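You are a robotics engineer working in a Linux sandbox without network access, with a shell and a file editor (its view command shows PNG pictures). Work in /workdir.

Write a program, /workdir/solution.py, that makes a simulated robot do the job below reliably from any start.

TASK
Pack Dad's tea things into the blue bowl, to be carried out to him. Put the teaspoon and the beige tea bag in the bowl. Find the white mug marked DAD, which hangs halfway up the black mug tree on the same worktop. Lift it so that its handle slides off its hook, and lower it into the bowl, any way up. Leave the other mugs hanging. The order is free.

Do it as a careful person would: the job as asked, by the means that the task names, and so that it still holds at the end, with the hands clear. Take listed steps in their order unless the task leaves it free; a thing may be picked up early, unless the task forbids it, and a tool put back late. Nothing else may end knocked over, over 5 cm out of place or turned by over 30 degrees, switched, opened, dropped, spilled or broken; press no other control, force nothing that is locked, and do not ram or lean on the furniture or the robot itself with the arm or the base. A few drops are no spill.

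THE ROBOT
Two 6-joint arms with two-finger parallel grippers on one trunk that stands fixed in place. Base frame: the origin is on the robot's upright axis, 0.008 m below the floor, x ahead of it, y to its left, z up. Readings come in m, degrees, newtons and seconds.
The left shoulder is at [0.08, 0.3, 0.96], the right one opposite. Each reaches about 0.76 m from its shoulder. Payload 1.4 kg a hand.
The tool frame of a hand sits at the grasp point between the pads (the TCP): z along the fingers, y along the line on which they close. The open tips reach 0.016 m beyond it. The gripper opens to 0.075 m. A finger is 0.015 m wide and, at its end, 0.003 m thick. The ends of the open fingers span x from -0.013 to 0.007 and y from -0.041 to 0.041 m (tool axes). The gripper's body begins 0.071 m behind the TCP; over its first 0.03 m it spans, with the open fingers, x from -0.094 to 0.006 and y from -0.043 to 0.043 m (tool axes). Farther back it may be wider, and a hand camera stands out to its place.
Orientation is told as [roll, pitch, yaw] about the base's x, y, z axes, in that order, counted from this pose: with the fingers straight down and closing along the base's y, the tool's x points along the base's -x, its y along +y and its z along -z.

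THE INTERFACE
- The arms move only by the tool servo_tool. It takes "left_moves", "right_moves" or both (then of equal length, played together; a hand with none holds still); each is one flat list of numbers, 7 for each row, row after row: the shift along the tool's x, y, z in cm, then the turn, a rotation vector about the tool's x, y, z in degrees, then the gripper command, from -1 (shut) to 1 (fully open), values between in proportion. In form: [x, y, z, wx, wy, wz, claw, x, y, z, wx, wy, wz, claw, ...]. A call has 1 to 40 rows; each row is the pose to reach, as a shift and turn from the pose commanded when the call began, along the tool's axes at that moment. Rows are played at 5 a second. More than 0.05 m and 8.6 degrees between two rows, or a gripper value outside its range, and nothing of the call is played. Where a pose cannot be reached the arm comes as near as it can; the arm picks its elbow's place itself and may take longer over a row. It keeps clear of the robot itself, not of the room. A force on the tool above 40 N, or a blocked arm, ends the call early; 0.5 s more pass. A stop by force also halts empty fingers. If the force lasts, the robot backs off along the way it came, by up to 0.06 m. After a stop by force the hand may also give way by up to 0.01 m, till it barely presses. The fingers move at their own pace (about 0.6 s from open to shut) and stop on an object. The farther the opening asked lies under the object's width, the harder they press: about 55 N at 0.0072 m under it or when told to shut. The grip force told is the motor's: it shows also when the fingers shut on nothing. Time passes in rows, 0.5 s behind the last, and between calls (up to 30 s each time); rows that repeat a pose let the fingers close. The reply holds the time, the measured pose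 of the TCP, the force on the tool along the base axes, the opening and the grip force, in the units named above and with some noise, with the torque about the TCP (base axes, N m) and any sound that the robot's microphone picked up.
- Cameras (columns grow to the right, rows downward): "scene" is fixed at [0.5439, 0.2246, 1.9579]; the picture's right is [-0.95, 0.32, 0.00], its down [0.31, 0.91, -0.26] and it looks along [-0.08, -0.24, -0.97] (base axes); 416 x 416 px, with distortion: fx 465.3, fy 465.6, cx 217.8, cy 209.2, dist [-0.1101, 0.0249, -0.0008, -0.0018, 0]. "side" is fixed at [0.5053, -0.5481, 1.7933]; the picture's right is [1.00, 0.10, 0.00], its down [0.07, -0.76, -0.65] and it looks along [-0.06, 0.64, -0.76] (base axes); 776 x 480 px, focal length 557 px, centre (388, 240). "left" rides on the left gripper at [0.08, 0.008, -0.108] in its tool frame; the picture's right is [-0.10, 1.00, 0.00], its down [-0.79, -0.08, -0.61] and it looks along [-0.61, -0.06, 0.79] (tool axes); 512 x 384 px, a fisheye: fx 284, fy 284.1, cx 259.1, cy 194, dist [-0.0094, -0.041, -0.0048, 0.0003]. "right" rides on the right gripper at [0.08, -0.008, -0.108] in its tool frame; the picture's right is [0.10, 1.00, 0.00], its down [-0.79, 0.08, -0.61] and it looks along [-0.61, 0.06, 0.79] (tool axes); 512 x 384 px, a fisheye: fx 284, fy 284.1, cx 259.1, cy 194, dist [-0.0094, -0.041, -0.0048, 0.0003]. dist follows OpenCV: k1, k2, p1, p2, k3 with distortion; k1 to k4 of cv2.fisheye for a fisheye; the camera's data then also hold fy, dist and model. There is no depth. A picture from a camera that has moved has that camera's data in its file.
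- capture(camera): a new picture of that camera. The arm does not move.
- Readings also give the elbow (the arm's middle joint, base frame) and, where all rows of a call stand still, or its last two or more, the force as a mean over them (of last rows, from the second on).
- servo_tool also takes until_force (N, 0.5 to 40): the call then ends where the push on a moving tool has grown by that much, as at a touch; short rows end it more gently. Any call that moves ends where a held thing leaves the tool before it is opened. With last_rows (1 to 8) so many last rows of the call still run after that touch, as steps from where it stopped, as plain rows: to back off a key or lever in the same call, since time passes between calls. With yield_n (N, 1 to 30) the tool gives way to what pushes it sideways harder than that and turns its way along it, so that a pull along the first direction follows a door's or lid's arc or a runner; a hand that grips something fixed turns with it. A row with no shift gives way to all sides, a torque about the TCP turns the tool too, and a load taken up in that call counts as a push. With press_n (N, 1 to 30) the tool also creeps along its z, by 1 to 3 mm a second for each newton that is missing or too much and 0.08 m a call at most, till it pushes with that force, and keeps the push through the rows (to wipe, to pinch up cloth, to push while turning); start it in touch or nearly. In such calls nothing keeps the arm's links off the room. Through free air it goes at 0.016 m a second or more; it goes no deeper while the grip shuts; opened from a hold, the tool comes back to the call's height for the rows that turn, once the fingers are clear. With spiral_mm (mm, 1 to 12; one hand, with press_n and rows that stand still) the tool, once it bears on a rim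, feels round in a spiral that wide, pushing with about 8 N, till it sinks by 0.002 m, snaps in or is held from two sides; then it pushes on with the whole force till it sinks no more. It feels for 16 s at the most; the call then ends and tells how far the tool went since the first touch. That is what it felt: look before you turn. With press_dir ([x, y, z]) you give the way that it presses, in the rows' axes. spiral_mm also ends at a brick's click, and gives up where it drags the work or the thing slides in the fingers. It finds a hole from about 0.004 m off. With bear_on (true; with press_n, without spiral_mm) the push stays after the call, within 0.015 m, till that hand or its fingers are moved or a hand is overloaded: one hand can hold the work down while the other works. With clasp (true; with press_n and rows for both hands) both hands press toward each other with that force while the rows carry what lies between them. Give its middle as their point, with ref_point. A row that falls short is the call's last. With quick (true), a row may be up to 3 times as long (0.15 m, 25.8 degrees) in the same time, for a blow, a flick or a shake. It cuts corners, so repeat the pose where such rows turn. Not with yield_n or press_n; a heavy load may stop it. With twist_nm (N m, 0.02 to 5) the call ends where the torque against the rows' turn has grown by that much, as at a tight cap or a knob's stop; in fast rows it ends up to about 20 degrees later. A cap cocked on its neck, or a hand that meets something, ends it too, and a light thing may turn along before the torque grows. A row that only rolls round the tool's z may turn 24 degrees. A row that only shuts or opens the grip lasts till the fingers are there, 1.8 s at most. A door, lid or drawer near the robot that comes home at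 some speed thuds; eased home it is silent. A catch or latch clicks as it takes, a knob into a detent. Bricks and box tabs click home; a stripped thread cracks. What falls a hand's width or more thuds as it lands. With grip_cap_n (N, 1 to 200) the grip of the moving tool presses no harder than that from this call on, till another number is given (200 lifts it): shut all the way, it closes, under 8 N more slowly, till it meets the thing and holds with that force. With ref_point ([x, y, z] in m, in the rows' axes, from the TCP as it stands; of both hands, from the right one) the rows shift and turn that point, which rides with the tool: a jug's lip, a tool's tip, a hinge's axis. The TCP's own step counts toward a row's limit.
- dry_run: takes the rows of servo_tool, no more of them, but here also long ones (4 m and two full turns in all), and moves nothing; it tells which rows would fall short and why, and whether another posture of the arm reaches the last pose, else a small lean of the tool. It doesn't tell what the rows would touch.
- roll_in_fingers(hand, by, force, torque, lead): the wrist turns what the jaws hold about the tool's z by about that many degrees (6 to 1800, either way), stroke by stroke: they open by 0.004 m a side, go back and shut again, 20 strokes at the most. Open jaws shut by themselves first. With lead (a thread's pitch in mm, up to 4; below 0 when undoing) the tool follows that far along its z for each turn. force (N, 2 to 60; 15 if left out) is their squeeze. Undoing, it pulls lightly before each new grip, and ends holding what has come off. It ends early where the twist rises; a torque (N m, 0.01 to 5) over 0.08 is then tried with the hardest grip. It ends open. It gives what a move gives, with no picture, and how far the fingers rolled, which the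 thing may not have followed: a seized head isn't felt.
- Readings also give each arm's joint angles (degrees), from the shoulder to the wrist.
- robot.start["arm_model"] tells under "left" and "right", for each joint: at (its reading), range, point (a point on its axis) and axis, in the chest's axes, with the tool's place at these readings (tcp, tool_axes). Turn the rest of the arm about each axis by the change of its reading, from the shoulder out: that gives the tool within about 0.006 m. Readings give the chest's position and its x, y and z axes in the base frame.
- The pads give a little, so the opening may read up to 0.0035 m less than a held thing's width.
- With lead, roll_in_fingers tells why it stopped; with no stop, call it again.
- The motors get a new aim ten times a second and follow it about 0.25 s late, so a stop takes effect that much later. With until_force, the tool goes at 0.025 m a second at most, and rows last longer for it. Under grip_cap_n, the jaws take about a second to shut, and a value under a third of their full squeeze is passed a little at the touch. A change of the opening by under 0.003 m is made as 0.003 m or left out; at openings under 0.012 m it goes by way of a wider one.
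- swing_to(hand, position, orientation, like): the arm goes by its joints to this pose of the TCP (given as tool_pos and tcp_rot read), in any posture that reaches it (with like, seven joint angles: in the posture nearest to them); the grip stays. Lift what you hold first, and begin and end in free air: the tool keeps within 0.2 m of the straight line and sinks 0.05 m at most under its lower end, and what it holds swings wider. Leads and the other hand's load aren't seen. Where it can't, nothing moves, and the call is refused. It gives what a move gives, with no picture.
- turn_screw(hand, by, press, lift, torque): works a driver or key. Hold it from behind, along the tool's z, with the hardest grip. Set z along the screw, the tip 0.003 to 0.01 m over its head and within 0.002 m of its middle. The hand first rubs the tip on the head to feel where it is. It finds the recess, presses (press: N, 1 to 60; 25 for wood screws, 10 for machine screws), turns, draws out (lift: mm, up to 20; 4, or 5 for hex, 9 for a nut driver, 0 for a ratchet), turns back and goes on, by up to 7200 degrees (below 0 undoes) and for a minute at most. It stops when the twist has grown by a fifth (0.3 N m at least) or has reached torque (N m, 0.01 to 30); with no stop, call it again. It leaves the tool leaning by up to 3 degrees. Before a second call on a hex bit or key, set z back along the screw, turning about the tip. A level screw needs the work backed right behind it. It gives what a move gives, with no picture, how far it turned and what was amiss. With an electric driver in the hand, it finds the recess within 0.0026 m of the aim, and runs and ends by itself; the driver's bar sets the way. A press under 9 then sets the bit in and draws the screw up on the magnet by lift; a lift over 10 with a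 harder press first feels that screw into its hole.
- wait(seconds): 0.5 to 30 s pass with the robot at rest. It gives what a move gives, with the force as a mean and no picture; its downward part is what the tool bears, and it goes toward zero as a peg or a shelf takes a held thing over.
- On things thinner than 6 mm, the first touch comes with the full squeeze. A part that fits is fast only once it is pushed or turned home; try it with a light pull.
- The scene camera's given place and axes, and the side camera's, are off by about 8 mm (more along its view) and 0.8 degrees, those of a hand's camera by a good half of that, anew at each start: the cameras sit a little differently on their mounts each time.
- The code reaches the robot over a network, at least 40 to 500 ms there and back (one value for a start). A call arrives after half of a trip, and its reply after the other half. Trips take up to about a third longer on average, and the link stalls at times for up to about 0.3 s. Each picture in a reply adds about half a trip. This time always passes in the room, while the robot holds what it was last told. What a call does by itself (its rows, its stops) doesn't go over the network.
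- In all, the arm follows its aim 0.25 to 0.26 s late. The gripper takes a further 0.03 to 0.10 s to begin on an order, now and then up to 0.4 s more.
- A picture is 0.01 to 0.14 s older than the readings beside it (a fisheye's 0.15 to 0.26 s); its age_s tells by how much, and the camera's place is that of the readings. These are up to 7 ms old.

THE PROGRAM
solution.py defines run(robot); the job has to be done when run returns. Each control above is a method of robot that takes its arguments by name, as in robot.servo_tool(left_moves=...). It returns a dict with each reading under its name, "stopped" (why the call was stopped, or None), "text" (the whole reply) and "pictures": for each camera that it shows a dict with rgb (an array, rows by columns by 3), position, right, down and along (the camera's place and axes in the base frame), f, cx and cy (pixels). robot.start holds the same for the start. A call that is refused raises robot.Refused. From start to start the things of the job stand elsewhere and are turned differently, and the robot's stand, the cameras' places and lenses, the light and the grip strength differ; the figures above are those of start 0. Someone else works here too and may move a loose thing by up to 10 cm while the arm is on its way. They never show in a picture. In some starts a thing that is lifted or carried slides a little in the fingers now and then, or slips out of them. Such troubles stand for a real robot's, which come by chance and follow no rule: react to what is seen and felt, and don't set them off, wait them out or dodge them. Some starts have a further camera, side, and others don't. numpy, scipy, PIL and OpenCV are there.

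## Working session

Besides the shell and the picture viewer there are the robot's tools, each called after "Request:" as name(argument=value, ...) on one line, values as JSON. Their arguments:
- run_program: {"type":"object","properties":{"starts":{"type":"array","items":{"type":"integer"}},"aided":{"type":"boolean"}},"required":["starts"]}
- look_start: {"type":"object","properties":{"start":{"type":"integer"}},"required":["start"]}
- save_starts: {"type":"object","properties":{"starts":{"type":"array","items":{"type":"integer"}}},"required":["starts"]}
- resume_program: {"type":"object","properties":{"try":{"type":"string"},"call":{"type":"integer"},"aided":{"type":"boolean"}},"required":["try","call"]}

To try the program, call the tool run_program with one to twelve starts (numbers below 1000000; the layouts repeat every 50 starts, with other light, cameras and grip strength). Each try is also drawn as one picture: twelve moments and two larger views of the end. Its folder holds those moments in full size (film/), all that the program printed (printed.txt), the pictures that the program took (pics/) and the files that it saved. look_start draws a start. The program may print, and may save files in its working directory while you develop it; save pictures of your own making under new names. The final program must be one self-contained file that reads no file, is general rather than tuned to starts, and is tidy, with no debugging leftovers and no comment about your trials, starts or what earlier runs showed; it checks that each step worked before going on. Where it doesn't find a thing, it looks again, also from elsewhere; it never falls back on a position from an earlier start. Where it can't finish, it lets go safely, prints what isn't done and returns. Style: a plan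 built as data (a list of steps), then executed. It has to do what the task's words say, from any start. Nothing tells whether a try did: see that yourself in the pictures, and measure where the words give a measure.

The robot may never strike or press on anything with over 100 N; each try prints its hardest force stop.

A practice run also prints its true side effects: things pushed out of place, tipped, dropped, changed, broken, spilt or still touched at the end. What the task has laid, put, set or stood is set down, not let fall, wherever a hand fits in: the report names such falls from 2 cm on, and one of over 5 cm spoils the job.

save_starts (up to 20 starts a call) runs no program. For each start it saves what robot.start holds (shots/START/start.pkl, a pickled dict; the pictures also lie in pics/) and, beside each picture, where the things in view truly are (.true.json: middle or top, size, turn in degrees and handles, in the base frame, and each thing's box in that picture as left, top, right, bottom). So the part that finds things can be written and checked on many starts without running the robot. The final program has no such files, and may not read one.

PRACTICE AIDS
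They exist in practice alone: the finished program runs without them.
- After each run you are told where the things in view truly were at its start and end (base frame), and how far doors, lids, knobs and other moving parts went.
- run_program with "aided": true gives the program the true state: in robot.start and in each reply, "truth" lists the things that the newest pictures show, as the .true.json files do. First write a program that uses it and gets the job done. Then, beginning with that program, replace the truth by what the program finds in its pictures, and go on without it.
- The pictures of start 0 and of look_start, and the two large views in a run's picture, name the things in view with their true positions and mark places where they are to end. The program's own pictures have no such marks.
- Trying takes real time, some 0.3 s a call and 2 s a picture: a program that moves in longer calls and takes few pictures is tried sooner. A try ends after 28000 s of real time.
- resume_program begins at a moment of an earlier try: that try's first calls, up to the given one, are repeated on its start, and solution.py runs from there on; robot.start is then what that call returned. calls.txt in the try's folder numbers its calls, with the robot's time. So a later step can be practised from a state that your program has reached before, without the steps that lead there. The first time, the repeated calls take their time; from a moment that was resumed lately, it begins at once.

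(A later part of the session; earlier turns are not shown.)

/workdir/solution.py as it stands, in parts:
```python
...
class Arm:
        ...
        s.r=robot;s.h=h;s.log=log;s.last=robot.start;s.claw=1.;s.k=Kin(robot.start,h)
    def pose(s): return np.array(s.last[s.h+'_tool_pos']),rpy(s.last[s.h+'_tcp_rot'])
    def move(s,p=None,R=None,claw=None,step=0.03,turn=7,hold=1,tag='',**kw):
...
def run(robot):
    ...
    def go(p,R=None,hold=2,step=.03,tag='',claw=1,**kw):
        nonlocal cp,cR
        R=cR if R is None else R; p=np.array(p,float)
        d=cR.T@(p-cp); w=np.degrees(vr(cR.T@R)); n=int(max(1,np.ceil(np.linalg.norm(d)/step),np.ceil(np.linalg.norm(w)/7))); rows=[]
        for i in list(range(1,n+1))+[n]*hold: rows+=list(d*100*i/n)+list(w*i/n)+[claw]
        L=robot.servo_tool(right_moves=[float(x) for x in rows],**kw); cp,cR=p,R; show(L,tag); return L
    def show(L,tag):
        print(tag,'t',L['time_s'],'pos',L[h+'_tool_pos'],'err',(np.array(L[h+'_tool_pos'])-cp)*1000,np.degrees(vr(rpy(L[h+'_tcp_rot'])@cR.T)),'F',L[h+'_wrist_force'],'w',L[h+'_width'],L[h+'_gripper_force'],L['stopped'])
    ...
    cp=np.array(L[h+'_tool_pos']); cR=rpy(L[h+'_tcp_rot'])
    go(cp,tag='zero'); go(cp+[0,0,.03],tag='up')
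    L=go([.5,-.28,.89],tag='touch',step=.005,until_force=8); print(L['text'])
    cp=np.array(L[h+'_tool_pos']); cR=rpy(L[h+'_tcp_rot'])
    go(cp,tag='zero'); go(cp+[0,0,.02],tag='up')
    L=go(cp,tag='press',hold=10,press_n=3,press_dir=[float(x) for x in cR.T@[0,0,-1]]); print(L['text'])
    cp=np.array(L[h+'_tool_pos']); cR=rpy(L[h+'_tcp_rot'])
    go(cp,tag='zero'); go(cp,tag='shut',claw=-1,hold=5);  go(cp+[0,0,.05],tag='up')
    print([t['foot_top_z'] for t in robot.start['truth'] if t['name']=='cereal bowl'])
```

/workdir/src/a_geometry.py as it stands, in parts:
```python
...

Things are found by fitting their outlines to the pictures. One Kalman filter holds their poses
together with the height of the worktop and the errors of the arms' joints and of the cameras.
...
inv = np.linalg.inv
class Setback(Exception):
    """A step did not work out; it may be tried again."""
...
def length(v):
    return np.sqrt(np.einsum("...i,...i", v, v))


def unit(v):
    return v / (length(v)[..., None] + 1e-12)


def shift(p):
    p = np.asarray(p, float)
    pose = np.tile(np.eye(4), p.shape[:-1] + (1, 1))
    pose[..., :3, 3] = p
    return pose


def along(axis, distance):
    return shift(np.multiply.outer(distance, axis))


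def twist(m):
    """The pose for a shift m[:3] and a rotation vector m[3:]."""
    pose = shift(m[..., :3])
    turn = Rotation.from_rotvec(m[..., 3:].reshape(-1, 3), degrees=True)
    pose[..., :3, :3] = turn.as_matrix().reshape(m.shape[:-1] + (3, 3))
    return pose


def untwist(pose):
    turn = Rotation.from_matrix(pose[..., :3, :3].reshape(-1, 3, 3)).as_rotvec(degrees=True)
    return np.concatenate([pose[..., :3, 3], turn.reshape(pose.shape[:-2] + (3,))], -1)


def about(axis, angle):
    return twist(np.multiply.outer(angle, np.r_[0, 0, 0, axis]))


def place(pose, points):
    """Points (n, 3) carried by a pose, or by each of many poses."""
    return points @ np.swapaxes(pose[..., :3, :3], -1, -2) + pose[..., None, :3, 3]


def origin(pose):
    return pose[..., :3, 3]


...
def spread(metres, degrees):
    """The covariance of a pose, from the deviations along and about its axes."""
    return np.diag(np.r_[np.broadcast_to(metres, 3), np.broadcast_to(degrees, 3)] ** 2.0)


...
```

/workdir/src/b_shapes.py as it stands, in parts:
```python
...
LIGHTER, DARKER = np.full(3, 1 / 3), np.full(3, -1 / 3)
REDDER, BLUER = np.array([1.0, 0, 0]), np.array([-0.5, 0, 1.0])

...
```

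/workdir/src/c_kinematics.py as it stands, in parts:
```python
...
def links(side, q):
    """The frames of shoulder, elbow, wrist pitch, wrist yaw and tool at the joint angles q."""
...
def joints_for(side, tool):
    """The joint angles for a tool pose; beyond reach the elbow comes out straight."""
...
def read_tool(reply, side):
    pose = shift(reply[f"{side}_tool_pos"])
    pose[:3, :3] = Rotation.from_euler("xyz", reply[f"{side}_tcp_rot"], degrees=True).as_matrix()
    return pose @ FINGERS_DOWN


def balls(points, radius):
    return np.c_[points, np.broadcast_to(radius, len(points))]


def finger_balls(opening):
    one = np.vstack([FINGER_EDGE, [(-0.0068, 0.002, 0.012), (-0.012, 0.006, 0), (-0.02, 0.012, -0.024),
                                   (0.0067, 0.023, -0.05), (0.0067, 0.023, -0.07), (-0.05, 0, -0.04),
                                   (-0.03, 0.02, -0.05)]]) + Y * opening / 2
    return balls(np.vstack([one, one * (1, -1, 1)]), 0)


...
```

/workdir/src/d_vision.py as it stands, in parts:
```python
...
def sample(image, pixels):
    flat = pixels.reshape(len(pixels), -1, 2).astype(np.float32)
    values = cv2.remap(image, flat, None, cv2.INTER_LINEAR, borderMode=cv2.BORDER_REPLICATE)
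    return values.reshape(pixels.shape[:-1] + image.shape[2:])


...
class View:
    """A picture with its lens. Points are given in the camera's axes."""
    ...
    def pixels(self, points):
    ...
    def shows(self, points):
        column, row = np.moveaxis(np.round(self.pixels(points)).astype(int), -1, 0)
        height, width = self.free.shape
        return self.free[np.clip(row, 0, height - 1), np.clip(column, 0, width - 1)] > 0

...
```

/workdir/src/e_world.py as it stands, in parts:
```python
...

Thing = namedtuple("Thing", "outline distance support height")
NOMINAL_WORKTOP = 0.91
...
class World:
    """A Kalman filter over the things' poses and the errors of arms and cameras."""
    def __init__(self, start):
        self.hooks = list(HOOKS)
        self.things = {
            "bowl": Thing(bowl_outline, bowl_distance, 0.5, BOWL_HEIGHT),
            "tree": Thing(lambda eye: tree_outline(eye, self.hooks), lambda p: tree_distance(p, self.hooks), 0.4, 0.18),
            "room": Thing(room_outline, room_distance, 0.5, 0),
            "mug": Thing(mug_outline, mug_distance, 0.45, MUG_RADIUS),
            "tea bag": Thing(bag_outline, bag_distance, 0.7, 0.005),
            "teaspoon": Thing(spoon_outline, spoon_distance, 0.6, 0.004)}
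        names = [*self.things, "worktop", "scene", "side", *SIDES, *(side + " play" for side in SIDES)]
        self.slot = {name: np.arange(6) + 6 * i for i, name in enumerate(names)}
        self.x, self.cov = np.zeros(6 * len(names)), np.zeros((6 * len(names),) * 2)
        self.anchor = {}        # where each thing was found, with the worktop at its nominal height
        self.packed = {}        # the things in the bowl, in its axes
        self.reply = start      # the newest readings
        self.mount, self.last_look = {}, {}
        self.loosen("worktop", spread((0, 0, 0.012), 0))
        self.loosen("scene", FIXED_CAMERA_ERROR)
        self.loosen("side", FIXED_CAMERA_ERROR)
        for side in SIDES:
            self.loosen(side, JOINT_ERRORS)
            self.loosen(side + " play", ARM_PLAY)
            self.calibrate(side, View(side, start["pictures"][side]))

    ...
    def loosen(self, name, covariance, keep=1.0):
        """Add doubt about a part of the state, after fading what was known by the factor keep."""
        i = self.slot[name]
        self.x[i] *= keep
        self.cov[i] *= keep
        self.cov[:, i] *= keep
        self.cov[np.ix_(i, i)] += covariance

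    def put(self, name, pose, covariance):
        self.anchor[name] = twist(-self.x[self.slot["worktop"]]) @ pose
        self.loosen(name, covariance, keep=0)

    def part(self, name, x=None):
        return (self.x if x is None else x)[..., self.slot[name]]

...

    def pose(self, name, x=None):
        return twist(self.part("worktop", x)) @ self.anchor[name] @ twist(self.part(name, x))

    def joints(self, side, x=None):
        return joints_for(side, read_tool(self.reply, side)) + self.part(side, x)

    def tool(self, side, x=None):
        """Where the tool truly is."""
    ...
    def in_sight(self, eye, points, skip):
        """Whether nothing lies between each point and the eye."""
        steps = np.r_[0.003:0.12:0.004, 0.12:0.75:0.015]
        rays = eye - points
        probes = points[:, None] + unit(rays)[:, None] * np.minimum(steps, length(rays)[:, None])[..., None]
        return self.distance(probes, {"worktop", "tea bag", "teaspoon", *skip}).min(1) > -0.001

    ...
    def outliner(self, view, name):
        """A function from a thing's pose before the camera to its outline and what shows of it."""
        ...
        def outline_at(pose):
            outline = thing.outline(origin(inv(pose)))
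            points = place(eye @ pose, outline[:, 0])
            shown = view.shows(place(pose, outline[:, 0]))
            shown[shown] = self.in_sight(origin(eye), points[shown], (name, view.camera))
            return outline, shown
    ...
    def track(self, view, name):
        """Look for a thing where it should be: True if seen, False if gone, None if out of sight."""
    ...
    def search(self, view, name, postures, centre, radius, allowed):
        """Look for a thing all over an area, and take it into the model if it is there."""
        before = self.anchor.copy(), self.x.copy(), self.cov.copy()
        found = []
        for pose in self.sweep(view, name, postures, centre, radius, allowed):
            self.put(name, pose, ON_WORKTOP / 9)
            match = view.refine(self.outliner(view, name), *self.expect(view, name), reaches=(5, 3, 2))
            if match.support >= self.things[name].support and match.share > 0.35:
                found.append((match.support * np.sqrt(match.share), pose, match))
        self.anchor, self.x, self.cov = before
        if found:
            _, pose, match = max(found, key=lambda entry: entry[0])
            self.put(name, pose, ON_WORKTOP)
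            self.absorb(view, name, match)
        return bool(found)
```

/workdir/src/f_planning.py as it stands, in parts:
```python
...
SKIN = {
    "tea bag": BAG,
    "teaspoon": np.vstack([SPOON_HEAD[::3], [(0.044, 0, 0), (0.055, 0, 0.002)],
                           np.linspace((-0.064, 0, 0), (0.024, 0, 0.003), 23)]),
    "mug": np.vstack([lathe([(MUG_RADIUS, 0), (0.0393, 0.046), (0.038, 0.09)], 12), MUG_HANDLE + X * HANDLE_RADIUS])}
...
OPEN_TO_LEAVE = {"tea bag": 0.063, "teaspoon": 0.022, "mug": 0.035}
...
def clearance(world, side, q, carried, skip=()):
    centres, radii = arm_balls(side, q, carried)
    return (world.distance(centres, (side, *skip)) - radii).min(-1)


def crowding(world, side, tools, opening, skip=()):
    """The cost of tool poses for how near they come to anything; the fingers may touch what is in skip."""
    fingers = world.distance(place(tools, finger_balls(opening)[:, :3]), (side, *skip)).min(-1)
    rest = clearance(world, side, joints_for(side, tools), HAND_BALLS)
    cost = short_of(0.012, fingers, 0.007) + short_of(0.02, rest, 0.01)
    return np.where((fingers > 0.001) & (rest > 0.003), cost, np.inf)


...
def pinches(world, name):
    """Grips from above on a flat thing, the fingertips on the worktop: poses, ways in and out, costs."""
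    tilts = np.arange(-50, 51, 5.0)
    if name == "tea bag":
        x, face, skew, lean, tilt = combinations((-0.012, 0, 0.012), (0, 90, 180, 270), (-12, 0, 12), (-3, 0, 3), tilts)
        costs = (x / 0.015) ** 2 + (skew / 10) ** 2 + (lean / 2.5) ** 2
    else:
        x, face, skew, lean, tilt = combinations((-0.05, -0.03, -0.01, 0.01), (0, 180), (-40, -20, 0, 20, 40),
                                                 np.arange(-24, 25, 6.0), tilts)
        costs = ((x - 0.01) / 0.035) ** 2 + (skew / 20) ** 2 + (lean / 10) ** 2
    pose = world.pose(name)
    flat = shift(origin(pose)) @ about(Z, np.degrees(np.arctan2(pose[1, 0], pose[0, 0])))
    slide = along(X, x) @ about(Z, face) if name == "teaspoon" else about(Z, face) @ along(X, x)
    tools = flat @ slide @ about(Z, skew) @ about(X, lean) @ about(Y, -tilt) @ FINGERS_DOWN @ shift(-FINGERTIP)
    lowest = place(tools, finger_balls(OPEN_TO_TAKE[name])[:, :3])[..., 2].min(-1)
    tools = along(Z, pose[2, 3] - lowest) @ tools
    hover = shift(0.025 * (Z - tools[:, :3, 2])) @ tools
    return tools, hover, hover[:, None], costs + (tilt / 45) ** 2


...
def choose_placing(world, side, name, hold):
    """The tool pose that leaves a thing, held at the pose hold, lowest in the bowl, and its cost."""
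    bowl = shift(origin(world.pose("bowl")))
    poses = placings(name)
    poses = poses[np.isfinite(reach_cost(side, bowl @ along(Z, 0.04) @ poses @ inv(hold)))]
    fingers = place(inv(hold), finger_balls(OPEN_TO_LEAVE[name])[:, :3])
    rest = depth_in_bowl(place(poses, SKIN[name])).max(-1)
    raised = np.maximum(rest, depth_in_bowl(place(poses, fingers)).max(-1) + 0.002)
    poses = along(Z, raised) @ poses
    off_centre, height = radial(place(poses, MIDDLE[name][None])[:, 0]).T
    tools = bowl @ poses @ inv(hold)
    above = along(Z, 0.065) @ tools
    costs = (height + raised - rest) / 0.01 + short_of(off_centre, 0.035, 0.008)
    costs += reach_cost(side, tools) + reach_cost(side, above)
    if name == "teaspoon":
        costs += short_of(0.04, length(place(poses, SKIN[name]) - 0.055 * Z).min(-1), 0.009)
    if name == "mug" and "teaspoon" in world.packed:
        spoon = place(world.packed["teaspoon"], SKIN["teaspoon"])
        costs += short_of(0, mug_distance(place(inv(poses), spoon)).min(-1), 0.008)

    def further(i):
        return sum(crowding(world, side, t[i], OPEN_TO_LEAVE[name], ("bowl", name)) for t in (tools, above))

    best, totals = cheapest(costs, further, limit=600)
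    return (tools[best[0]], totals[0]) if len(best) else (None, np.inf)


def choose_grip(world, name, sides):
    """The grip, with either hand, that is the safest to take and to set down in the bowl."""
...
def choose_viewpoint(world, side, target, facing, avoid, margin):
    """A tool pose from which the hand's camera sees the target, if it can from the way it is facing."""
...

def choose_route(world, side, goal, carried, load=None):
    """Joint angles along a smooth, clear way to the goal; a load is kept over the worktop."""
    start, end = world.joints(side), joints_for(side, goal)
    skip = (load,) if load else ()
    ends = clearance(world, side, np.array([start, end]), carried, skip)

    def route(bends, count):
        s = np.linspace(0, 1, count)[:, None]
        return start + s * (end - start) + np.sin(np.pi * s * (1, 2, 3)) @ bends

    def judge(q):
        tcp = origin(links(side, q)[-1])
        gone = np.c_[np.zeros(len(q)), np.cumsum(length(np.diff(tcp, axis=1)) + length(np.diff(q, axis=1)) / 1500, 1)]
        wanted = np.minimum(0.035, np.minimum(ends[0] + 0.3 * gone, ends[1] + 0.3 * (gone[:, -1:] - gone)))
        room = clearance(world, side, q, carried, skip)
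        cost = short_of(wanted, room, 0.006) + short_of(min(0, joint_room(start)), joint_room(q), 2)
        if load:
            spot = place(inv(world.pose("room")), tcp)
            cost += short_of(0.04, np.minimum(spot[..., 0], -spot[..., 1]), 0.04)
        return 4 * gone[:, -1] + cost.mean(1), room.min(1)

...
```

```bash
cd /workdir; cat > dev/sub.py <<'EOF'
import glob
def sub(k,a,b):
    f=glob.glob(f'/workdir/src/{k}_*.py')[0]; s=open(f).read(); assert s.count(a)>=1,(f,a); open(f,'w').write(s.replace(a,b))
def between(k,a,b,new):
    f=glob.glob(f'/workdir/src/{k}_*.py')[0]; s=open(f).read(); i=s.index(a); j=s.index(b,i+1) if b else len(s); open(f,'w').write(s[:i]+new+s[j:])
EOF
cd dev; python3 - <<'EOF'
from sub import *
sub('e',"""        self.anchor = {}        # where each thing was found, with the worktop at its nominal height
        self.packed = {}        # the things in the bowl, in its axes
""","""        self.bearer = {}        # what each known thing rests on: the worktop, a hand or the bowl
        self.anchor = {}        # its pose there
""")
between('e',"    def put(","    def part(",'''    def put(self, name, pose, covariance, bearer="worktop"):
        self.bearer[name] = bearer
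        self.anchor[name] = inv(self.pose(bearer)) @ pose
        self.loosen(name, covariance, keep=0)

    def forget(self, name):
        del self.bearer[name], self.anchor[name]

''')
between('e',"    def pose(","    def joints(",'''    def pose(self, name, x=None):
        if name in SIDES:
            return self.tool(name, x)
        offset = twist(self.part(name, x))
        return offset if name == "worktop" else self.pose(self.bearer[name], x) @ self.anchor[name] @ offset

''')
sub('e',"before = self.anchor.copy(), self.x.copy(), self.cov.copy()","before = self.bearer.copy(), self.anchor.copy(), self.x.copy(), self.cov.copy()")
sub('e',"self.anchor, self.x, self.cov = before","self.bearer, self.anchor, self.x, self.cov = before")
sub('e',"""            outline = thing.outline(origin(inv(pose)))
""","""            outline = thing.outline(origin(inv(pose)))
            if self.bearer[name] == "bowl":
                outline[:, 2] = thing.against_bowl
""")
sub('e','"outline distance support height")','"outline distance support height against_bowl", defaults=[LIGHTER])')
sub('e',"0.7, 0.005)","0.7, 0.005, YELLOWER)")
sub('e',"0.6, 0.004)","0.6, 0.004, DARKER)")
sub('b',"REDDER, BLUER = np.array([1.0, 0, 0]), np.array([-0.5, 0, 1.0])","REDDER, BLUER, YELLOWER = np.array([(1.0, 0, 0), (-0.5, 0, 1.0), (0.25, 0.25, -1.0)])")
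sub('f',"""    if name == "mug" and "teaspoon" in world.packed:
        spoon = place(world.packed["teaspoon"], SKIN["teaspoon"])""","""    if name == "mug" and world.bearer.get("teaspoon") == "bowl":
        spoon = place(inv(bowl) @ world.pose("teaspoon"), SKIN["teaspoon"])""")
sub('f',"""("bowl", name)) for t in""","""("bowl", *SKIN)) for t in""")
sub('f',"""    rest = clearance(world, side, joints_for(side, tools), HAND_BALLS)""","""    rest = clearance(world, side, joints_for(side, tools), HAND_BALLS, world.borne_by(side))""")
sub('f',"""def choose_route(world, side, goal, carried, load=None):""","""def choose_route(world, side, goal, carried):""")
sub('f',"""    skip = (load,) if load else ()
""","""    load = world.borne_by(side)
""")
sub('f',"carried, skip)\n\n    def route","carried, load)\n\n    def route")
sub('f',"room = clearance(world, side, q, carried, skip)","room = clearance(world, side, q, carried, load)")
sub('e',"    def part(self",'''    def borne_by(self, bearer):
        return [name for name in self.bearer if self.bearer[name] == bearer]

    def part(self''')
EOF
cd ../src; cat > g_arm.py <<'EOF'
# ------------------------------------------------------------------------------------ motion

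def between(start, end, count):
    """Poses on the straight way from one pose to another."""
    return start @ twist(np.linspace(0, 1, count)[:, None] * untwist(inv(start) @ end))


def apart(a, b):
    """The distance and the angle between poses."""
    m = untwist(inv(a) @ b)
    return length(m[..., :3]), length(m[..., 3:])


class Arm:
    """Moves one arm to true poses, making up for its joints' errors and friction."""

    def __init__(self, robot, world, side):
        self.robot, self.world, self.side = robot, world, side
        self.aim = self.reading()
        self.opening = FULL_OPENING

    def reading(self):
        return read_tool(self.world.reply, self.side)

    def width(self):
        return self.world.reply[f"{self.side}_width"]

    def tool(self):
        return self.world.tool(self.side)

    def as_read(self, tool):
        """What the readings would tell with the tool truly at this pose."""
        q = joints_for(self.side, tool @ inv(twist(self.world.part(self.side + " play"))))
        return links(self.side, q - self.world.part(self.side))[-1]

    def send(self, aims, **options):
        for part in np.array_split(aims, len(aims) // 31 + 1):
            moves = untwist(inv(self.aim) @ part) * (100, 100, 100, 1, 1, 1)
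            rows = np.c_[moves, np.full(len(part), 2 * self.opening / FULL_OPENING - 1)]
            reply = self.robot.servo_tool(**{f"{self.side}_moves": rows.ravel().tolist()}, **options)
            self.world.reply, self.aim = reply, part[-1]
            if reply["stopped"]:
                self.aim = self.reading()
                raise Setback(reply["stopped"])

    def play(self, path, step):
        """Go along a dense path of aims, easing in and out."""
        distance, angle = apart(path[:-1], path[1:])
        run = np.r_[0, np.cumsum(np.maximum(distance / step, angle / 4.5) + 1e-9)]
        s = np.linspace(0, 1, int(1.3 * run[-1]) + 2)[1:]
        chosen = np.searchsorted(run, (s - 0.3 * np.sin(2 * np.pi * s) / (2 * np.pi)) * run[-1])
        self.send(path[np.minimum(np.r_[chosen, len(path)], len(path) - 1)])

    def travel(self, goal, stop_short=0.0):
        """Go through free air to a pose, or to a point of the way that much before it."""
        carried = [HAND_BALLS, finger_balls(self.width())]
        load = self.world.borne_by(self.side)
        carried += [balls(place(inv(self.tool()) @ self.world.pose(name), SKIN[name]), 0) for name in load]
        tools = links(self.side, choose_route(self.world, self.side, goal, np.vstack(carried)))[-1]
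        tools = tools[:1 + np.argmax(apart(tools, tools[-1])[0] <= stop_short)]
        if len(tools) > 1:
            path = self.as_read(tools)
            lag = untwist(inv(path[0]) @ self.aim) * np.linspace(1, 0, len(path))[:, None]
            self.play(path @ twist(lag), 0.022 if load else 0.032)

    def glide(self, goal, step=0.012, within=None):
        """Go straight to a pose; with within, go on until the tool is that near to it."""
        for _ in range(4):
            aim = self.as_read(goal) @ inv(self.reading()) @ self.aim
            if apart(aim, self.as_read(goal))[0] > 0.025:
                aim = self.as_read(goal)
            self.play(between(self.aim, aim, 60), step)
            if within is None or apart(self.tool(), goal)[0] < within:
                return

    def lower(self, goal, beyond, push):
        """Step down to a pose and at most beyond it, until the tool lags by push; tells if it did."""
        start = self.tool()[2, 3]
        step = 0.003
        for sent in np.arange(step, start - goal[2, 3] + beyond + push + step, step):
            drift = (origin(goal) - origin(self.tool())) * (1, 1, 0)
            self.send(np.array([shift(np.clip(drift / 2, -0.001, 0.001) - step * Z) @ self.aim] * 2))
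            if sent - (start - self.tool()[2, 3]) > push:
                return True
        return False

    def jaws(self, opening, force=200):
        self.opening = opening
        self.send(np.array([self.aim] * (4 if opening else 8)), grip_cap_n=force)


EOF
cat > h_job.py <<'EOF'
# ----------------------------------------------------------------------------------- the job

GRIP_FORCE = {"tea bag": 6, "teaspoon": 30, "mug": 200}
HELD_WIDTH = {"tea bag": (0.042, 0.066), "teaspoon": (0.0015, 0.024), "mug": (0.004, 0.022)}
POSTURES = {"bowl": np.eye(4)[None], "tea bag": about(Z, np.arange(0, 90, 15)), "teaspoon": about(Z, np.arange(0, 360, 6))}
LETTERING = np.array([0, MUG_RADIUS, 0.043])


def likeness_to_dad(world, view, mug):
    """How well the side of a mug, unrolled, matches the word DAD; 0 where it does not show."""
    around, up = np.meshgrid(np.radians(np.arange(125, 55, -0.75)), np.arange(0.027, 0.06, 0.0005))
    points = place(mug, np.stack([0.0393 * np.cos(around), 0.0393 * np.sin(around), up], -1))
    eye = world.eye(view)
    probes = points[20:50:14, 22:72:12].reshape(-1, 3) + 0.003 * mug[:3, 1]
    if (unit(origin(eye) - probes[7]) @ mug[:3, 1] < 0.4 or not view.shows(place(inv(eye), probes)).all()
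            or not world.in_sight(origin(eye), probes, [view.camera]).all()):
        return 0.0
    word = np.zeros((120, 300), np.uint8)
    cv2.putText(word, "DAD", (20, 95), cv2.FONT_HERSHEY_COMPLEX, 3, 255, 8)
    left, top, width, height = cv2.boundingRect(word)
    word = cv2.resize(word[top:top + height, left:left + width], (52, 27), interpolation=cv2.INTER_AREA)
    blur = 1.6 * length(origin(eye) - probes[7]) / view.focal[0] / 0.001
    word = cv2.GaussianBlur(np.pad(word, 5).astype(np.float32), (0, 0), blur)
    patch = sample(view.grey, view.pixels(place(inv(eye), points)))
    return float(cv2.matchTemplate(-patch, word, cv2.TM_CCOEFF_NORMED).max())


class Job:
    def __init__(self, robot):
        self.robot = robot
        self.world = World(robot.start)
        self.arms = {side: Arm(robot, self.world, side) for side in SIDES}
        self.fixed_cameras = [camera for camera in ("scene", "side") if camera in robot.start["pictures"]]
        self.seen = set()       # the things that the newest picture showed
        self.viewpoints = []    # where the hands' cameras have searched from
        self.likeness = np.zeros(len(HOOKS))
        self.grip = self.planned_for = None

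    # Looking

    def on_worktop(self, poses):
        """Whether a thing could lie at each pose."""
        points = origin(poses) + 0.012 * Z
        spot = place(inv(self.world.pose("room")), points)
        return (spot[..., 0] > 0) & (spot[..., 1] < 0) & (self.world.distance(points, [*SIDES, "worktop", *SKIN]) > 0.002)

    def search(self, view, name):
        world = self.world
        if name == "bowl":
            return world.search(view, name, POSTURES[name], origin(world.pose(name)), 0.15, lambda p: np.ones(p.shape[:2]))
        middle = origin(world.pose("room") @ shift((0.12, -0.33, 0)))
        return world.search(view, name, POSTURES[name], middle, 0.36, self.on_worktop)

    def study(self, view):
        """Bring the model up to date with one picture."""
        world = self.world
        results = {name: world.track(view, name) for name in world.things if name in world.bearer}
        for name in POSTURES:
            if world.bearer.get(name, "worktop") == "worktop" and not results.get(name):
                results[name] = self.search(view, name) or results.get(name)
                if results[name] is False and name != "bowl":
                    world.forget(name)
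        self.seen = {name for name, result in results.items() if result}
        if "tree" in self.seen and len(world.hooks) == len(HOOKS):
            for i in HALFWAY_HOOKS:
                self.likeness[i] = max(self.likeness[i], likeness_to_dad(world, view, world.pose("tree") @ HOOKS[i]))

    def look(self, camera):
        self.study(self.world.view(camera, self.robot.capture(camera=camera)["pictures"][camera]))

    def look_at(self, target, facing, sides=SIDES, margin=0.04):
        """Take a hand's camera to a new place from which it sees the target, and look."""
        free = [side for side in sides if not self.world.borne_by(side)]
        options = {side: choose_viewpoint(self.world, side, target, unit(facing), self.viewpoints, margin) for side in free}
        side = min(options, key=lambda s: options[s][1])
        if options[side][0] is None:
            raise Setback("found no place to look from")
        self.arms[side].travel(options[side][0])
        self.viewpoints.append(origin(options[side][0] @ self.world.mount[side]))
        self.look(side)

    def park(self, side):
        """Take a hand back from the worktop, its camera on the bowl."""
        spot = np.array([0.26, 0.36 * SIDES[side], self.world.height() + 0.22])
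        way = origin(self.world.pose("bowl")) - spot
        tool = shift(spot) @ about(Z, np.degrees(np.arctan2(way[1], way[0]))) @ about(Y, -50) @ FINGERS_DOWN
        if apart(self.arms[side].tool(), tool)[0] > 0.03:
            self.arms[side].travel(tool)

    # Steps

    def find_worktop(self, _):
        """Find the bowl and the worktop's corner from above."""
        world = self.world

        def around_bowl(poses):
            x, y = np.moveaxis(place(inv(poses), origin(world.pose("bowl"))[None])[..., 0, :2], -1, 0)
            return (x > 0.02) & (x < 0.3) & (y < -0.02) & (y > -0.5)

        for camera in self.fixed_cameras:
            view = world.view(camera, self.robot.capture(camera=camera)["pictures"][camera])
            if (world.search(view, "bowl", POSTURES["bowl"], 0.55 * X, 0.45, lambda p: np.ones(p.shape[:2]))
                    and world.search(view, "room", about(Z, np.arange(-60, 61, 3)), origin(world.pose("bowl")), 0.45, around_bowl)):
                beside_microwave = world.pose("room") @ shift((0.31, -0.13, 0))
                if not world.search(view, "tree", [about(Z, heading(beside_microwave))], origin(beside_microwave), 0.12,
                                    lambda p: np.ones(p.shape[:2])):
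                    world.put("tree", beside_microwave, spread((0.025, 0.035, 0.0004), (0.3, 0.3, 2)))
                self.study(view)
                return
        raise Setback("the bowl and the worktop are not to be seen")

    def survey(self, _):
        """Look at the worktop with both hands, which also shows the errors of their joints."""
        room = self.world.pose("room")
        for side in SIDES:
            self.park(side)
            self.look(side)
        for side in SIDES:
            self.look_at(origin(room @ shift((0.16, -0.17, 0.08))), 0.5 * Z - room[:3, 0], [side], margin=0.07)
            self.park(side)

    def find_mug(self, _):
        """Read the mugs that hang halfway up the tree."""
        world = self.world
        for hook in (None, *HALFWAY_HOOKS[:1] * 3, *HALFWAY_HOOKS[1:]):
            if hook is not None:
                mug = world.pose("tree") @ HOOKS[hook]
                self.look_at(place(mug, LETTERING)[0], mug[:3, 1])
            if self.likeness.max() > 0.6:
                mug = world.pose("tree") @ world.hooks.pop(self.likeness.argmax())
                world.put("mug", mug, spread(0.004, (0.7, 0.7, 1.5)))
                return
        raise Setback("no mug marked DAD is to be seen")

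    def locate(self, name):
        """See the thing anew: first from above, then with the hands from ever other places."""
        world = self.world
        for camera in self.fixed_cameras:
            self.look(camera)
            if name in world.bearer:
                return
        for y in (-0.15, -0.45, -0.3, -0.05, -0.6, -0.2):
            self.look_at(origin(world.pose("room") @ shift((0.13, y, 0))), Z)
            if name in world.bearer:
                return
        raise Setback(f"the {name} is not to be seen")

    def followed(self, name, poses):
        """Poses of the grip, carried along with the newest sighting of the thing."""
        if self.world.bearer.get(name) != "worktop":
            raise Setback(f"the {name} is no longer where it was")
        distance, angle = apart(self.planned_for, self.world.pose(name))
        change = self.world.pose(name) @ inv(self.planned_for)
        cost = crowding(self.world, self.grip.side, change @ self.grip.at[None], self.grip.opening, (name, "worktop"))
        if distance > 0.015 or angle > 8 or not np.isfinite(cost):
            raise Setback(f"the {name} lies otherwise than the grip was planned for")
        return change @ poses

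    def reach(self, name):
        """Choose a grip and bring the open fingers round the thing, looking on the way."""
        self.grip, _ = choose_grip(self.world, name, SIDES)
        if self.grip is None:
            raise Setback(f"found no safe grip on the {name}")
        grip, self.planned_for = self.grip, self.world.pose(name)
        arm = self.arms[grip.side]
        for side in SIDES.keys() - {grip.side}:
            self.park(side)
        arm.opening = grip.opening
        arm.travel(grip.hover, stop_short=0.06)
        self.look(grip.side)
        arm.travel(self.followed(name, grip.hover))
        arm.glide(self.followed(name, grip.hover), within=0.003)
        self.look(grip.side)
        near = grip.at @ along(Z, -0.025) if name == "mug" else along(Z, 0.009) @ grip.at
        arm.glide(self.followed(name, near), step=0.008, within=0.002)
        self.look(grip.side)
        at = self.followed(name, grip.at)
        if name == "mug":
            arm.glide(at, step=0.008, within=0.002)
        else:
            arm.lower(at, beyond=0.006, push=0.004)

    def check_hold(self, name):
        low, high = HELD_WIDTH[name]
        if not low < self.arms[self.grip.side].width() < high:
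            raise Setback(f"the {name} is not in the fingers")

    def take(self, name):
        """Shut the fingers and lift the thing free."""
        world, arm = self.world, self.arms[self.grip.side]
        way_out = self.followed(name, self.grip.way_out)
        arm.jaws(0, GRIP_FORCE[name])
        self.check_hold(name)
        world.put(name, world.pose(name), spread(0.004, 4), arm.side)
        for pose in way_out:
            arm.glide(pose, within=0.005)
            self.check_hold(name)
        self.look(arm.side)

    def set_down(self, name):
        """Carry the thing to the bowl, lower it in and let go."""
        world, arm = self.world, self.arms[self.grip.side]
        for _ in range(4):
            goal, _ = choose_placing(world, arm.side, name, inv(arm.tool()) @ world.pose(name))
            if goal is None:
                raise Setback(f"found no way to set the {name} down in the bowl")
            above = along(Z, 0.065) @ goal
            if apart(arm.tool(), above)[0] < 0.012:
                break
            arm.travel(above)
            self.check_hold(name)
            world.loosen(name, spread(0.002, 2))
            self.look(arm.side)
        arm.glide(above, within=0.003)
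        if name == "mug":
            arm.glide(along(Z, 0.025) @ goal, step=0.008, within=0.003)
            arm.lower(goal, beyond=0.012, push=0.006)
        else:
            arm.glide(along(Z, 0.008) @ goal, step=0.008, within=0.002)
            arm.glide(along(Z, 0.002) @ goal, step=0.004)
        self.check_hold(name)
        world.put(name, world.pose(name), spread(0.005, 6), "bowl")
        arm.jaws(OPEN_TO_LEAVE[name], GRIP_FORCE[name])
        arm.glide(shift(0.035 * (Z - arm.tool()[:3, 2])) @ arm.tool())

    def confirm(self, name):
        self.look(self.grip.side)

    def withdraw(self, _):
        for side in SIDES:
            self.park(side)
        self.look("scene")


Step = namedtuple("Step", "goal thing actions")
PACKING = (Job.locate, Job.reach, Job.take, Job.set_down, Job.confirm)
PLAN = [
    Step("find the worktop and the bowl", None, (Job.find_worktop, Job.survey)),
    Step("find the mug marked DAD", None, (Job.find_mug,)),
    Step("put the tea bag in the bowl", "tea bag", PACKING),
    Step("put the teaspoon in the bowl", "teaspoon", PACKING),
    Step("lower the mug into the bowl", "mug", PACKING),
    Step("take the hands clear", None, (Job.withdraw,)),
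]


def run(robot):
    job = Job(robot)
    for step in PLAN:
        for action in step.actions:
            action(job, step.thing)
EOF
cat >> a_geometry.py <<'EOF'
def heading(pose):
    return np.degrees(np.arctan2(pose[1, 0], pose[0, 0]))


EOF
sed -i 's/about(Z, np.degrees(np.arctan2(pose\[1, 0\], pose\[0, 0\])))/about(Z, heading(pose))/' f_planning.py
cat > z_debug.py <<'EOF'


# ---- debugging wrapper
import pickle, traceback, time
np.set_printoptions(precision=3, suppress=True, linewidth=200)
_run = run
class _Rec:
    def __init__(s, r): s.r = r; s.start = r.start; s.Refused = r.Refused; s.log = []; s.truth = None; s.n = 0
    def __getattr__(s, k):
        def f(**kw):
            L = getattr(s.r, k)(**kw); s.log.append((k, kw, L)); s.n += 1
            if k == 'capture': s.truth = L.get('truth')
            if L.get('stopped'): print('   STOP', L['stopped'])
            return L
        return f
_ims = []
def _overlay(w, view):
    im = np.ascontiguousarray((np.clip(view.image, 0, 1.1) ** .7 / 1.07 * 255).astype('uint8'))
    for n in w.anchor:
        pose = inv(w.eye(view)) @ w.pose(n); o, s = w.outliner(view, n)(pose)
        for q in view.pixels(place(pose, o[s, 0]))[::2]: cv2.circle(im, tuple(int(round(c)) for c in q), 1, (255, 0, 0), -1)
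    return cv2.resize(im, (512, 384))
def _wrap(cls, name, after=None, before=None):
    f = getattr(cls, name)
    def g(self, *a, **k):
        if before: before(self, *a, **k)
        r = f(self, *a, **k)
        if after: after(self, r, *a, **k)
        return r
    g.__name__ = name; setattr(cls, name, g)
_tr = []
_om = View.match
def _m(self, *a, **k):
    r = _om(self, *a, **k); self.lastm = r; return r
View.match = _m
_wrap(World, 'track', lambda w, r, v, n: _tr.append(f"{n.replace('tea','').strip()}{ {True:'+',False:'X',None:'.'}[r]}{v.lastm.support:.2f}/{v.lastm.share:.1f}"))
def _st(j, r, v):
    w = j.world; s = ''
    for n, k in (('bowl', 'cereal bowl'), ('tea bag',) * 2, ('teaspoon',) * 2, ('mug',) * 2):
        T = [t for t in getattr(j.robot, 'truth', None) or [] if t['name'] == k]
        if T and n in w.anchor:
            p = place(w.pose(n), np.array({'bowl': (0, 0, .0305), 'mug': (.0185, 0, .046)}.get(n, (0, 0, .0035))))[0]
            e = min((p - t['centre'] for t in T), key=length); s += f" {n[-4:]}{(e*1000).round().astype(int).tolist()}".replace(', ', ',')
    print(f"  pic{len(_ims)} c{getattr(j.robot,'n',0)} {v.camera}", *_tr, '|', s, f'dad {j.likeness.max():.2f}' if 'mug' not in w.anchor else ''); _tr.clear()
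    im = _overlay(w, v); cv2.putText(im, f'{len(_ims)} {v.camera}', (4, 378), 0, .6, (255, 255, 0), 2); _ims.append(im)
_wrap(Job, 'study', _st)
def _snd(a, r, aims, **k):
    L = a.world.reply; h = a.side
    print(f"     c{getattr(a.robot,'n',0)} {h[0]} n{len(aims)} at {origin(a.tool())-Z*a.world.height()} lag {((origin(a.aim)-origin(a.reading()))*1000).round(1)} F {L[h+'_wrist_force']} w {L[h+'_width']} g {L[h+'_gripper_force']}")
_wrap(Arm, 'send', _snd)
def _hold(j, r, n):
    w = j.world; h = inv(w.tool(j.grip.side)) @ w.pose(n); m = untwist(inv(inv(j.grip.at) @ j.planned_for) @ h); print('  hold change', (m[:3] * 1000).round(), m[3:].round())
def _act(f):
    def g(j, n):
        print('>', f.__name__, n); r = f(j, n)
        if f.__name__ == 'take': _hold(j, r, n)
        return r
    return g
PLAN = [s._replace(actions=[_act(f) for f in s.actions]) for s in PLAN]
def run(robot):
    rec = _Rec(robot)
    try: _run(rec)
    except Exception: print(traceback.format_exc()[-900:])
    finally:
        if not getattr(robot, 'replay', 0): pickle.dump((robot.start, rec.log), open('log.pkl', 'wb'))
        ims = _ims + [_ims[0] * 0] * (-len(_ims) % 12)
        for k in range(0, len(ims), 12): cv2.imwrite(f'ov{k//12}.jpg', np.vstack([np.hstack(ims[i:i + 4]) for i in range(k, k + 12, 4)])[..., ::-1])
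        print('\n'.join(['.' * 150] * 0), 'END')
EOF
cd ..; cat > mk <<'EOF'
#!/bin/bash
cd /workdir; if [ "$1" = final ]; then cat src/[a-y]_*.py > solution.py; else cat src/[a-z]_*.py > solution.py; fi; python3 -m py_compile solution.py && rm -rf __pycache__
EOF
chmod +x mk; ./mk
```

```text
(no output)
```

Request:
run_program(starts=[0], aided=true)

```text
start 0: the program ran to its end; ended at 41 s after 13 calls; force stops 0; side effects: none; picture: runs/009_start0/film.png
truly, at the start (base frame, m): teaspoon middle [0.524, -0.188, 0.921], turned -176.0 degrees; cereal bowl middle [0.52, 0.035, 0.948], turned -3.0 degrees; tea bag middle [0.577, 0.169, 0.921], turned 64.0 degrees; mug middle [0.66, 0.201, 1.108], turned 165.0 degrees; microwave stop button middle [0.616, -0.439, 0.964], slid to -0.0 (shut 0.0, open 0.002); microwave start button middle [0.616, -0.483, 0.964], slid to -0.0 (shut 0.0, open 0.002); microwave door middle [0.634, -0.221, 1.061], turned to 0.0 degrees (shut 0.0, open 100.0); microwave time dial middle [0.607, -0.461, 1.066], turned to 0.0 degrees (shut 0.0, open 330.0); mug middle [0.711, 0.256, 0.993], turned 110.0 degrees; mug middle [0.686, 0.118, 0.993], turned -130.0 degrees
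truly, at the end (base frame, m): teaspoon middle [0.524, -0.188, 0.921], turned -176.0 degrees; cereal bowl middle [0.52, 0.035, 0.948], turned -3.0 degrees; tea bag middle [0.577, 0.169, 0.921], turned 64.0 degrees; mug middle [0.66, 0.201, 1.108], turned 165.0 degrees; mug middle [0.686, 0.118, 0.993], turned -130.0 degrees; mug middle [0.711, 0.256, 0.993], turned 110.0 degrees; mug tree middle [0.737, 0.18, 1.125], turned -90.0 degrees; microwave time dial middle [0.607, -0.461, 1.066], turned to 0.0 degrees (shut 0.0, open 330.0); microwave stop button middle [0.616, -0.439, 0.964], slid to -0.0 (shut 0.0, open 0.002); microwave start button middle [0.616, -0.483, 0.964], slid to -0.0 (shut 0.0, open 0.002); mug middle [0.808, 0.22, 1.108], turned 30.0 degrees; mug middle [0.765, 0.104, 1.193], turned -70.0 degrees; microwave door middle [0.634, -0.221, 1.061], turned to 0.0 degrees (shut 0.0, open 100.0); left fryer dial middle [0.613, -0.672, 1.162], turned to 0.0 degrees (shut 0.0, open 270.0)
truly, parts that move: microwave stop button slides from 0 (shut) to 2 (open) mm: -0 at the start, -0 to -0 on the way, -0 at the end; microwave start button slides from 0 (shut) to 2 (open) mm: -0 at the start, -0 to -0 on the way, -0 at the end; microwave door turns from 0 (shut) to 100 (open) degrees: 0 at the start, 0 to 0 on the way, 0 at the end; microwave time dial turns from 0 (shut) to 330 (open) degrees: 0 at the start, 0 to 0 on the way, 0 at the end; left fryer dial turns from 0 (shut) to 270 (open) degrees: 0 at the start, 0 to 0 on the way, 0 at the end
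> find_worktop None
  pic0 c1 scene bowl+0.91/1.0 tree+0.88/0.7 room+0.96/0.9 |  bowl[-3,-10,-5]  bag[-7,-12,-5] poon[0,-10,-5] dad 0.00
> survey None
  pic1 c2 left bowl.0.82/0.1 tree.0.00/0.0 room.1.00/0.2 bag.0.00/0.0 spoon.0.00/0.0 |  bowl[-3,-10,-5]  bag[-7,-12,-5] poon[-47,245,-5] dad 0.00
     c5 r n73 at [ 0.348 -0.374  0.174] lag [-88.   14.3  45.7] F [1.2, -1.1, -1.1] w 0.0749 g 0.0
  pic2 c6 right bowl+0.84/1.0 tree+0.58/0.6 room+0.72/0.7 bag.0.00/0.0 spoon+0.90/0.3 |  bowl[-9,-3,0]  bag[-9,-6,0] poon[-46,239,0] dad 0.61
  pic3 c7 left bowl.0.24/0.1 tree.0.00/0.0 room.1.00/0.2 bag.0.00/0.0 spoon+0.95/0.7 |  bowl[-9,-3,1]  bag[-9,-6,0] poon[-45,240,0] dad 0.61
  pic4 c8 right bowl+0.86/1.0 tree+0.58/0.6 room+0.75/0.6 bag.0.00/0.0 spoon+0.92/0.3 |  bowl[-9,-3,1]  bag[-9,-6,1] poon[-46,240,1] dad 0.62
> find_mug None
> locate tea bag
  pic5 c9 scene bowl+0.89/1.0 tree+0.89/0.5 room+0.97/0.9 mug+0.86/1.0 bag+1.00/1.0 spoon.0.18/0.4 |  bowl[-8,-4,1]  bag[-8,-7,1] poon[-9,-4,1] mug[-7,-7,1] 
> reach tea bag
     c11 r n46 at [ 0.307 -0.421  0.124] lag [-49.9  65.1  92.6] F [-1.8, 2.6, -2.9] w 0.0749 g 0.1
     c12 l n16 at [0.493 0.209 0.058] lag [ 3.4 -0.7 -1. ] F [-5.2, 1.4, -1.9] w 0.0749 g 0.0
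  pic6 c13 left bowlX0.20/0.7 tree.0.82/0.2 room+1.00/0.8 mug.0.00/0.0 bagX0.35/1.0 spoon.0.30/0.5 |  bowl[-8,-5,-2] poon[-10,-5,-2] mug[-7,-7,-2] 
Traceback (most recent call last):
  File "solution.py", line 1336, in run
    try: _run(rec)
         ~~~~^^^^^
  File "solution.py", line 1274, in run
    action(job, step.thing)
    ~~~~~~^^^^^^^^^^^^^^^^^
  File "solution.py", line 1329, in g
    print('>', f.__name__, n); r = f(j, n)
                                   ~^^^^^^
  File "solution.py", line 1194, in reach
    arm.travel(self.followed(name, grip.hover))
               ~~~~~~~~~~~~~^^^^^^^^^^^^^^^^^^
  File "solution.py", line 1174, in followed
    raise Setback(f"the {name} is no longer where it was")
<run_path>.Setback: the tea bag is no longer where it was

 END
```

```bash
cd /workdir; wc -l src/*; cat > dev/lg.py <<'EOF'
import pickle,sys,numpy as np
st,log=pickle.load(open(f'/workdir/runs/{sys.argv[1]}/log.pkl','rb'))
for a in sys.argv[2:]:
    k,kw,L=log[int(a)-1]; print(a,k,{x:(np.round(np.reshape(y,(-1,7))[-1],1) if 'moves' in x else y) for x,y in kw.items()}); print('\n'.join(l for l in L['text'].split('\n') if not l.startswith(('chest','left_' if 'right_moves' in kw else 'right_'))))
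EOF
python3 dev/lg.py 009_start0 3 4 5 10 11
```

```text
  112 src/a_geometry.py
  162 src/b_shapes.py
   75 src/c_kinematics.py
  139 src/d_vision.py
  237 src/e_world.py
  207 src/f_planning.py
   91 src/g_arm.py
  251 src/h_job.py
   68 src/z_debug.py
 1342 totalTraceback (most recent call last):
  File "/workdir/dev/lg.py", line 2, in <module>
    st,log=pickle.load(open(f'/workdir/runs/{sys.argv[1]}/log.pkl','rb'))
                       ~~~~^^^^^^^^^^^^^^^^^^^^^^^^^^^^^^^^^^^^^^^^^^^^^
FileNotFoundError: [Errno 2] No such file or directory: '/workdir/runs/009_start0/log.pkl'
```

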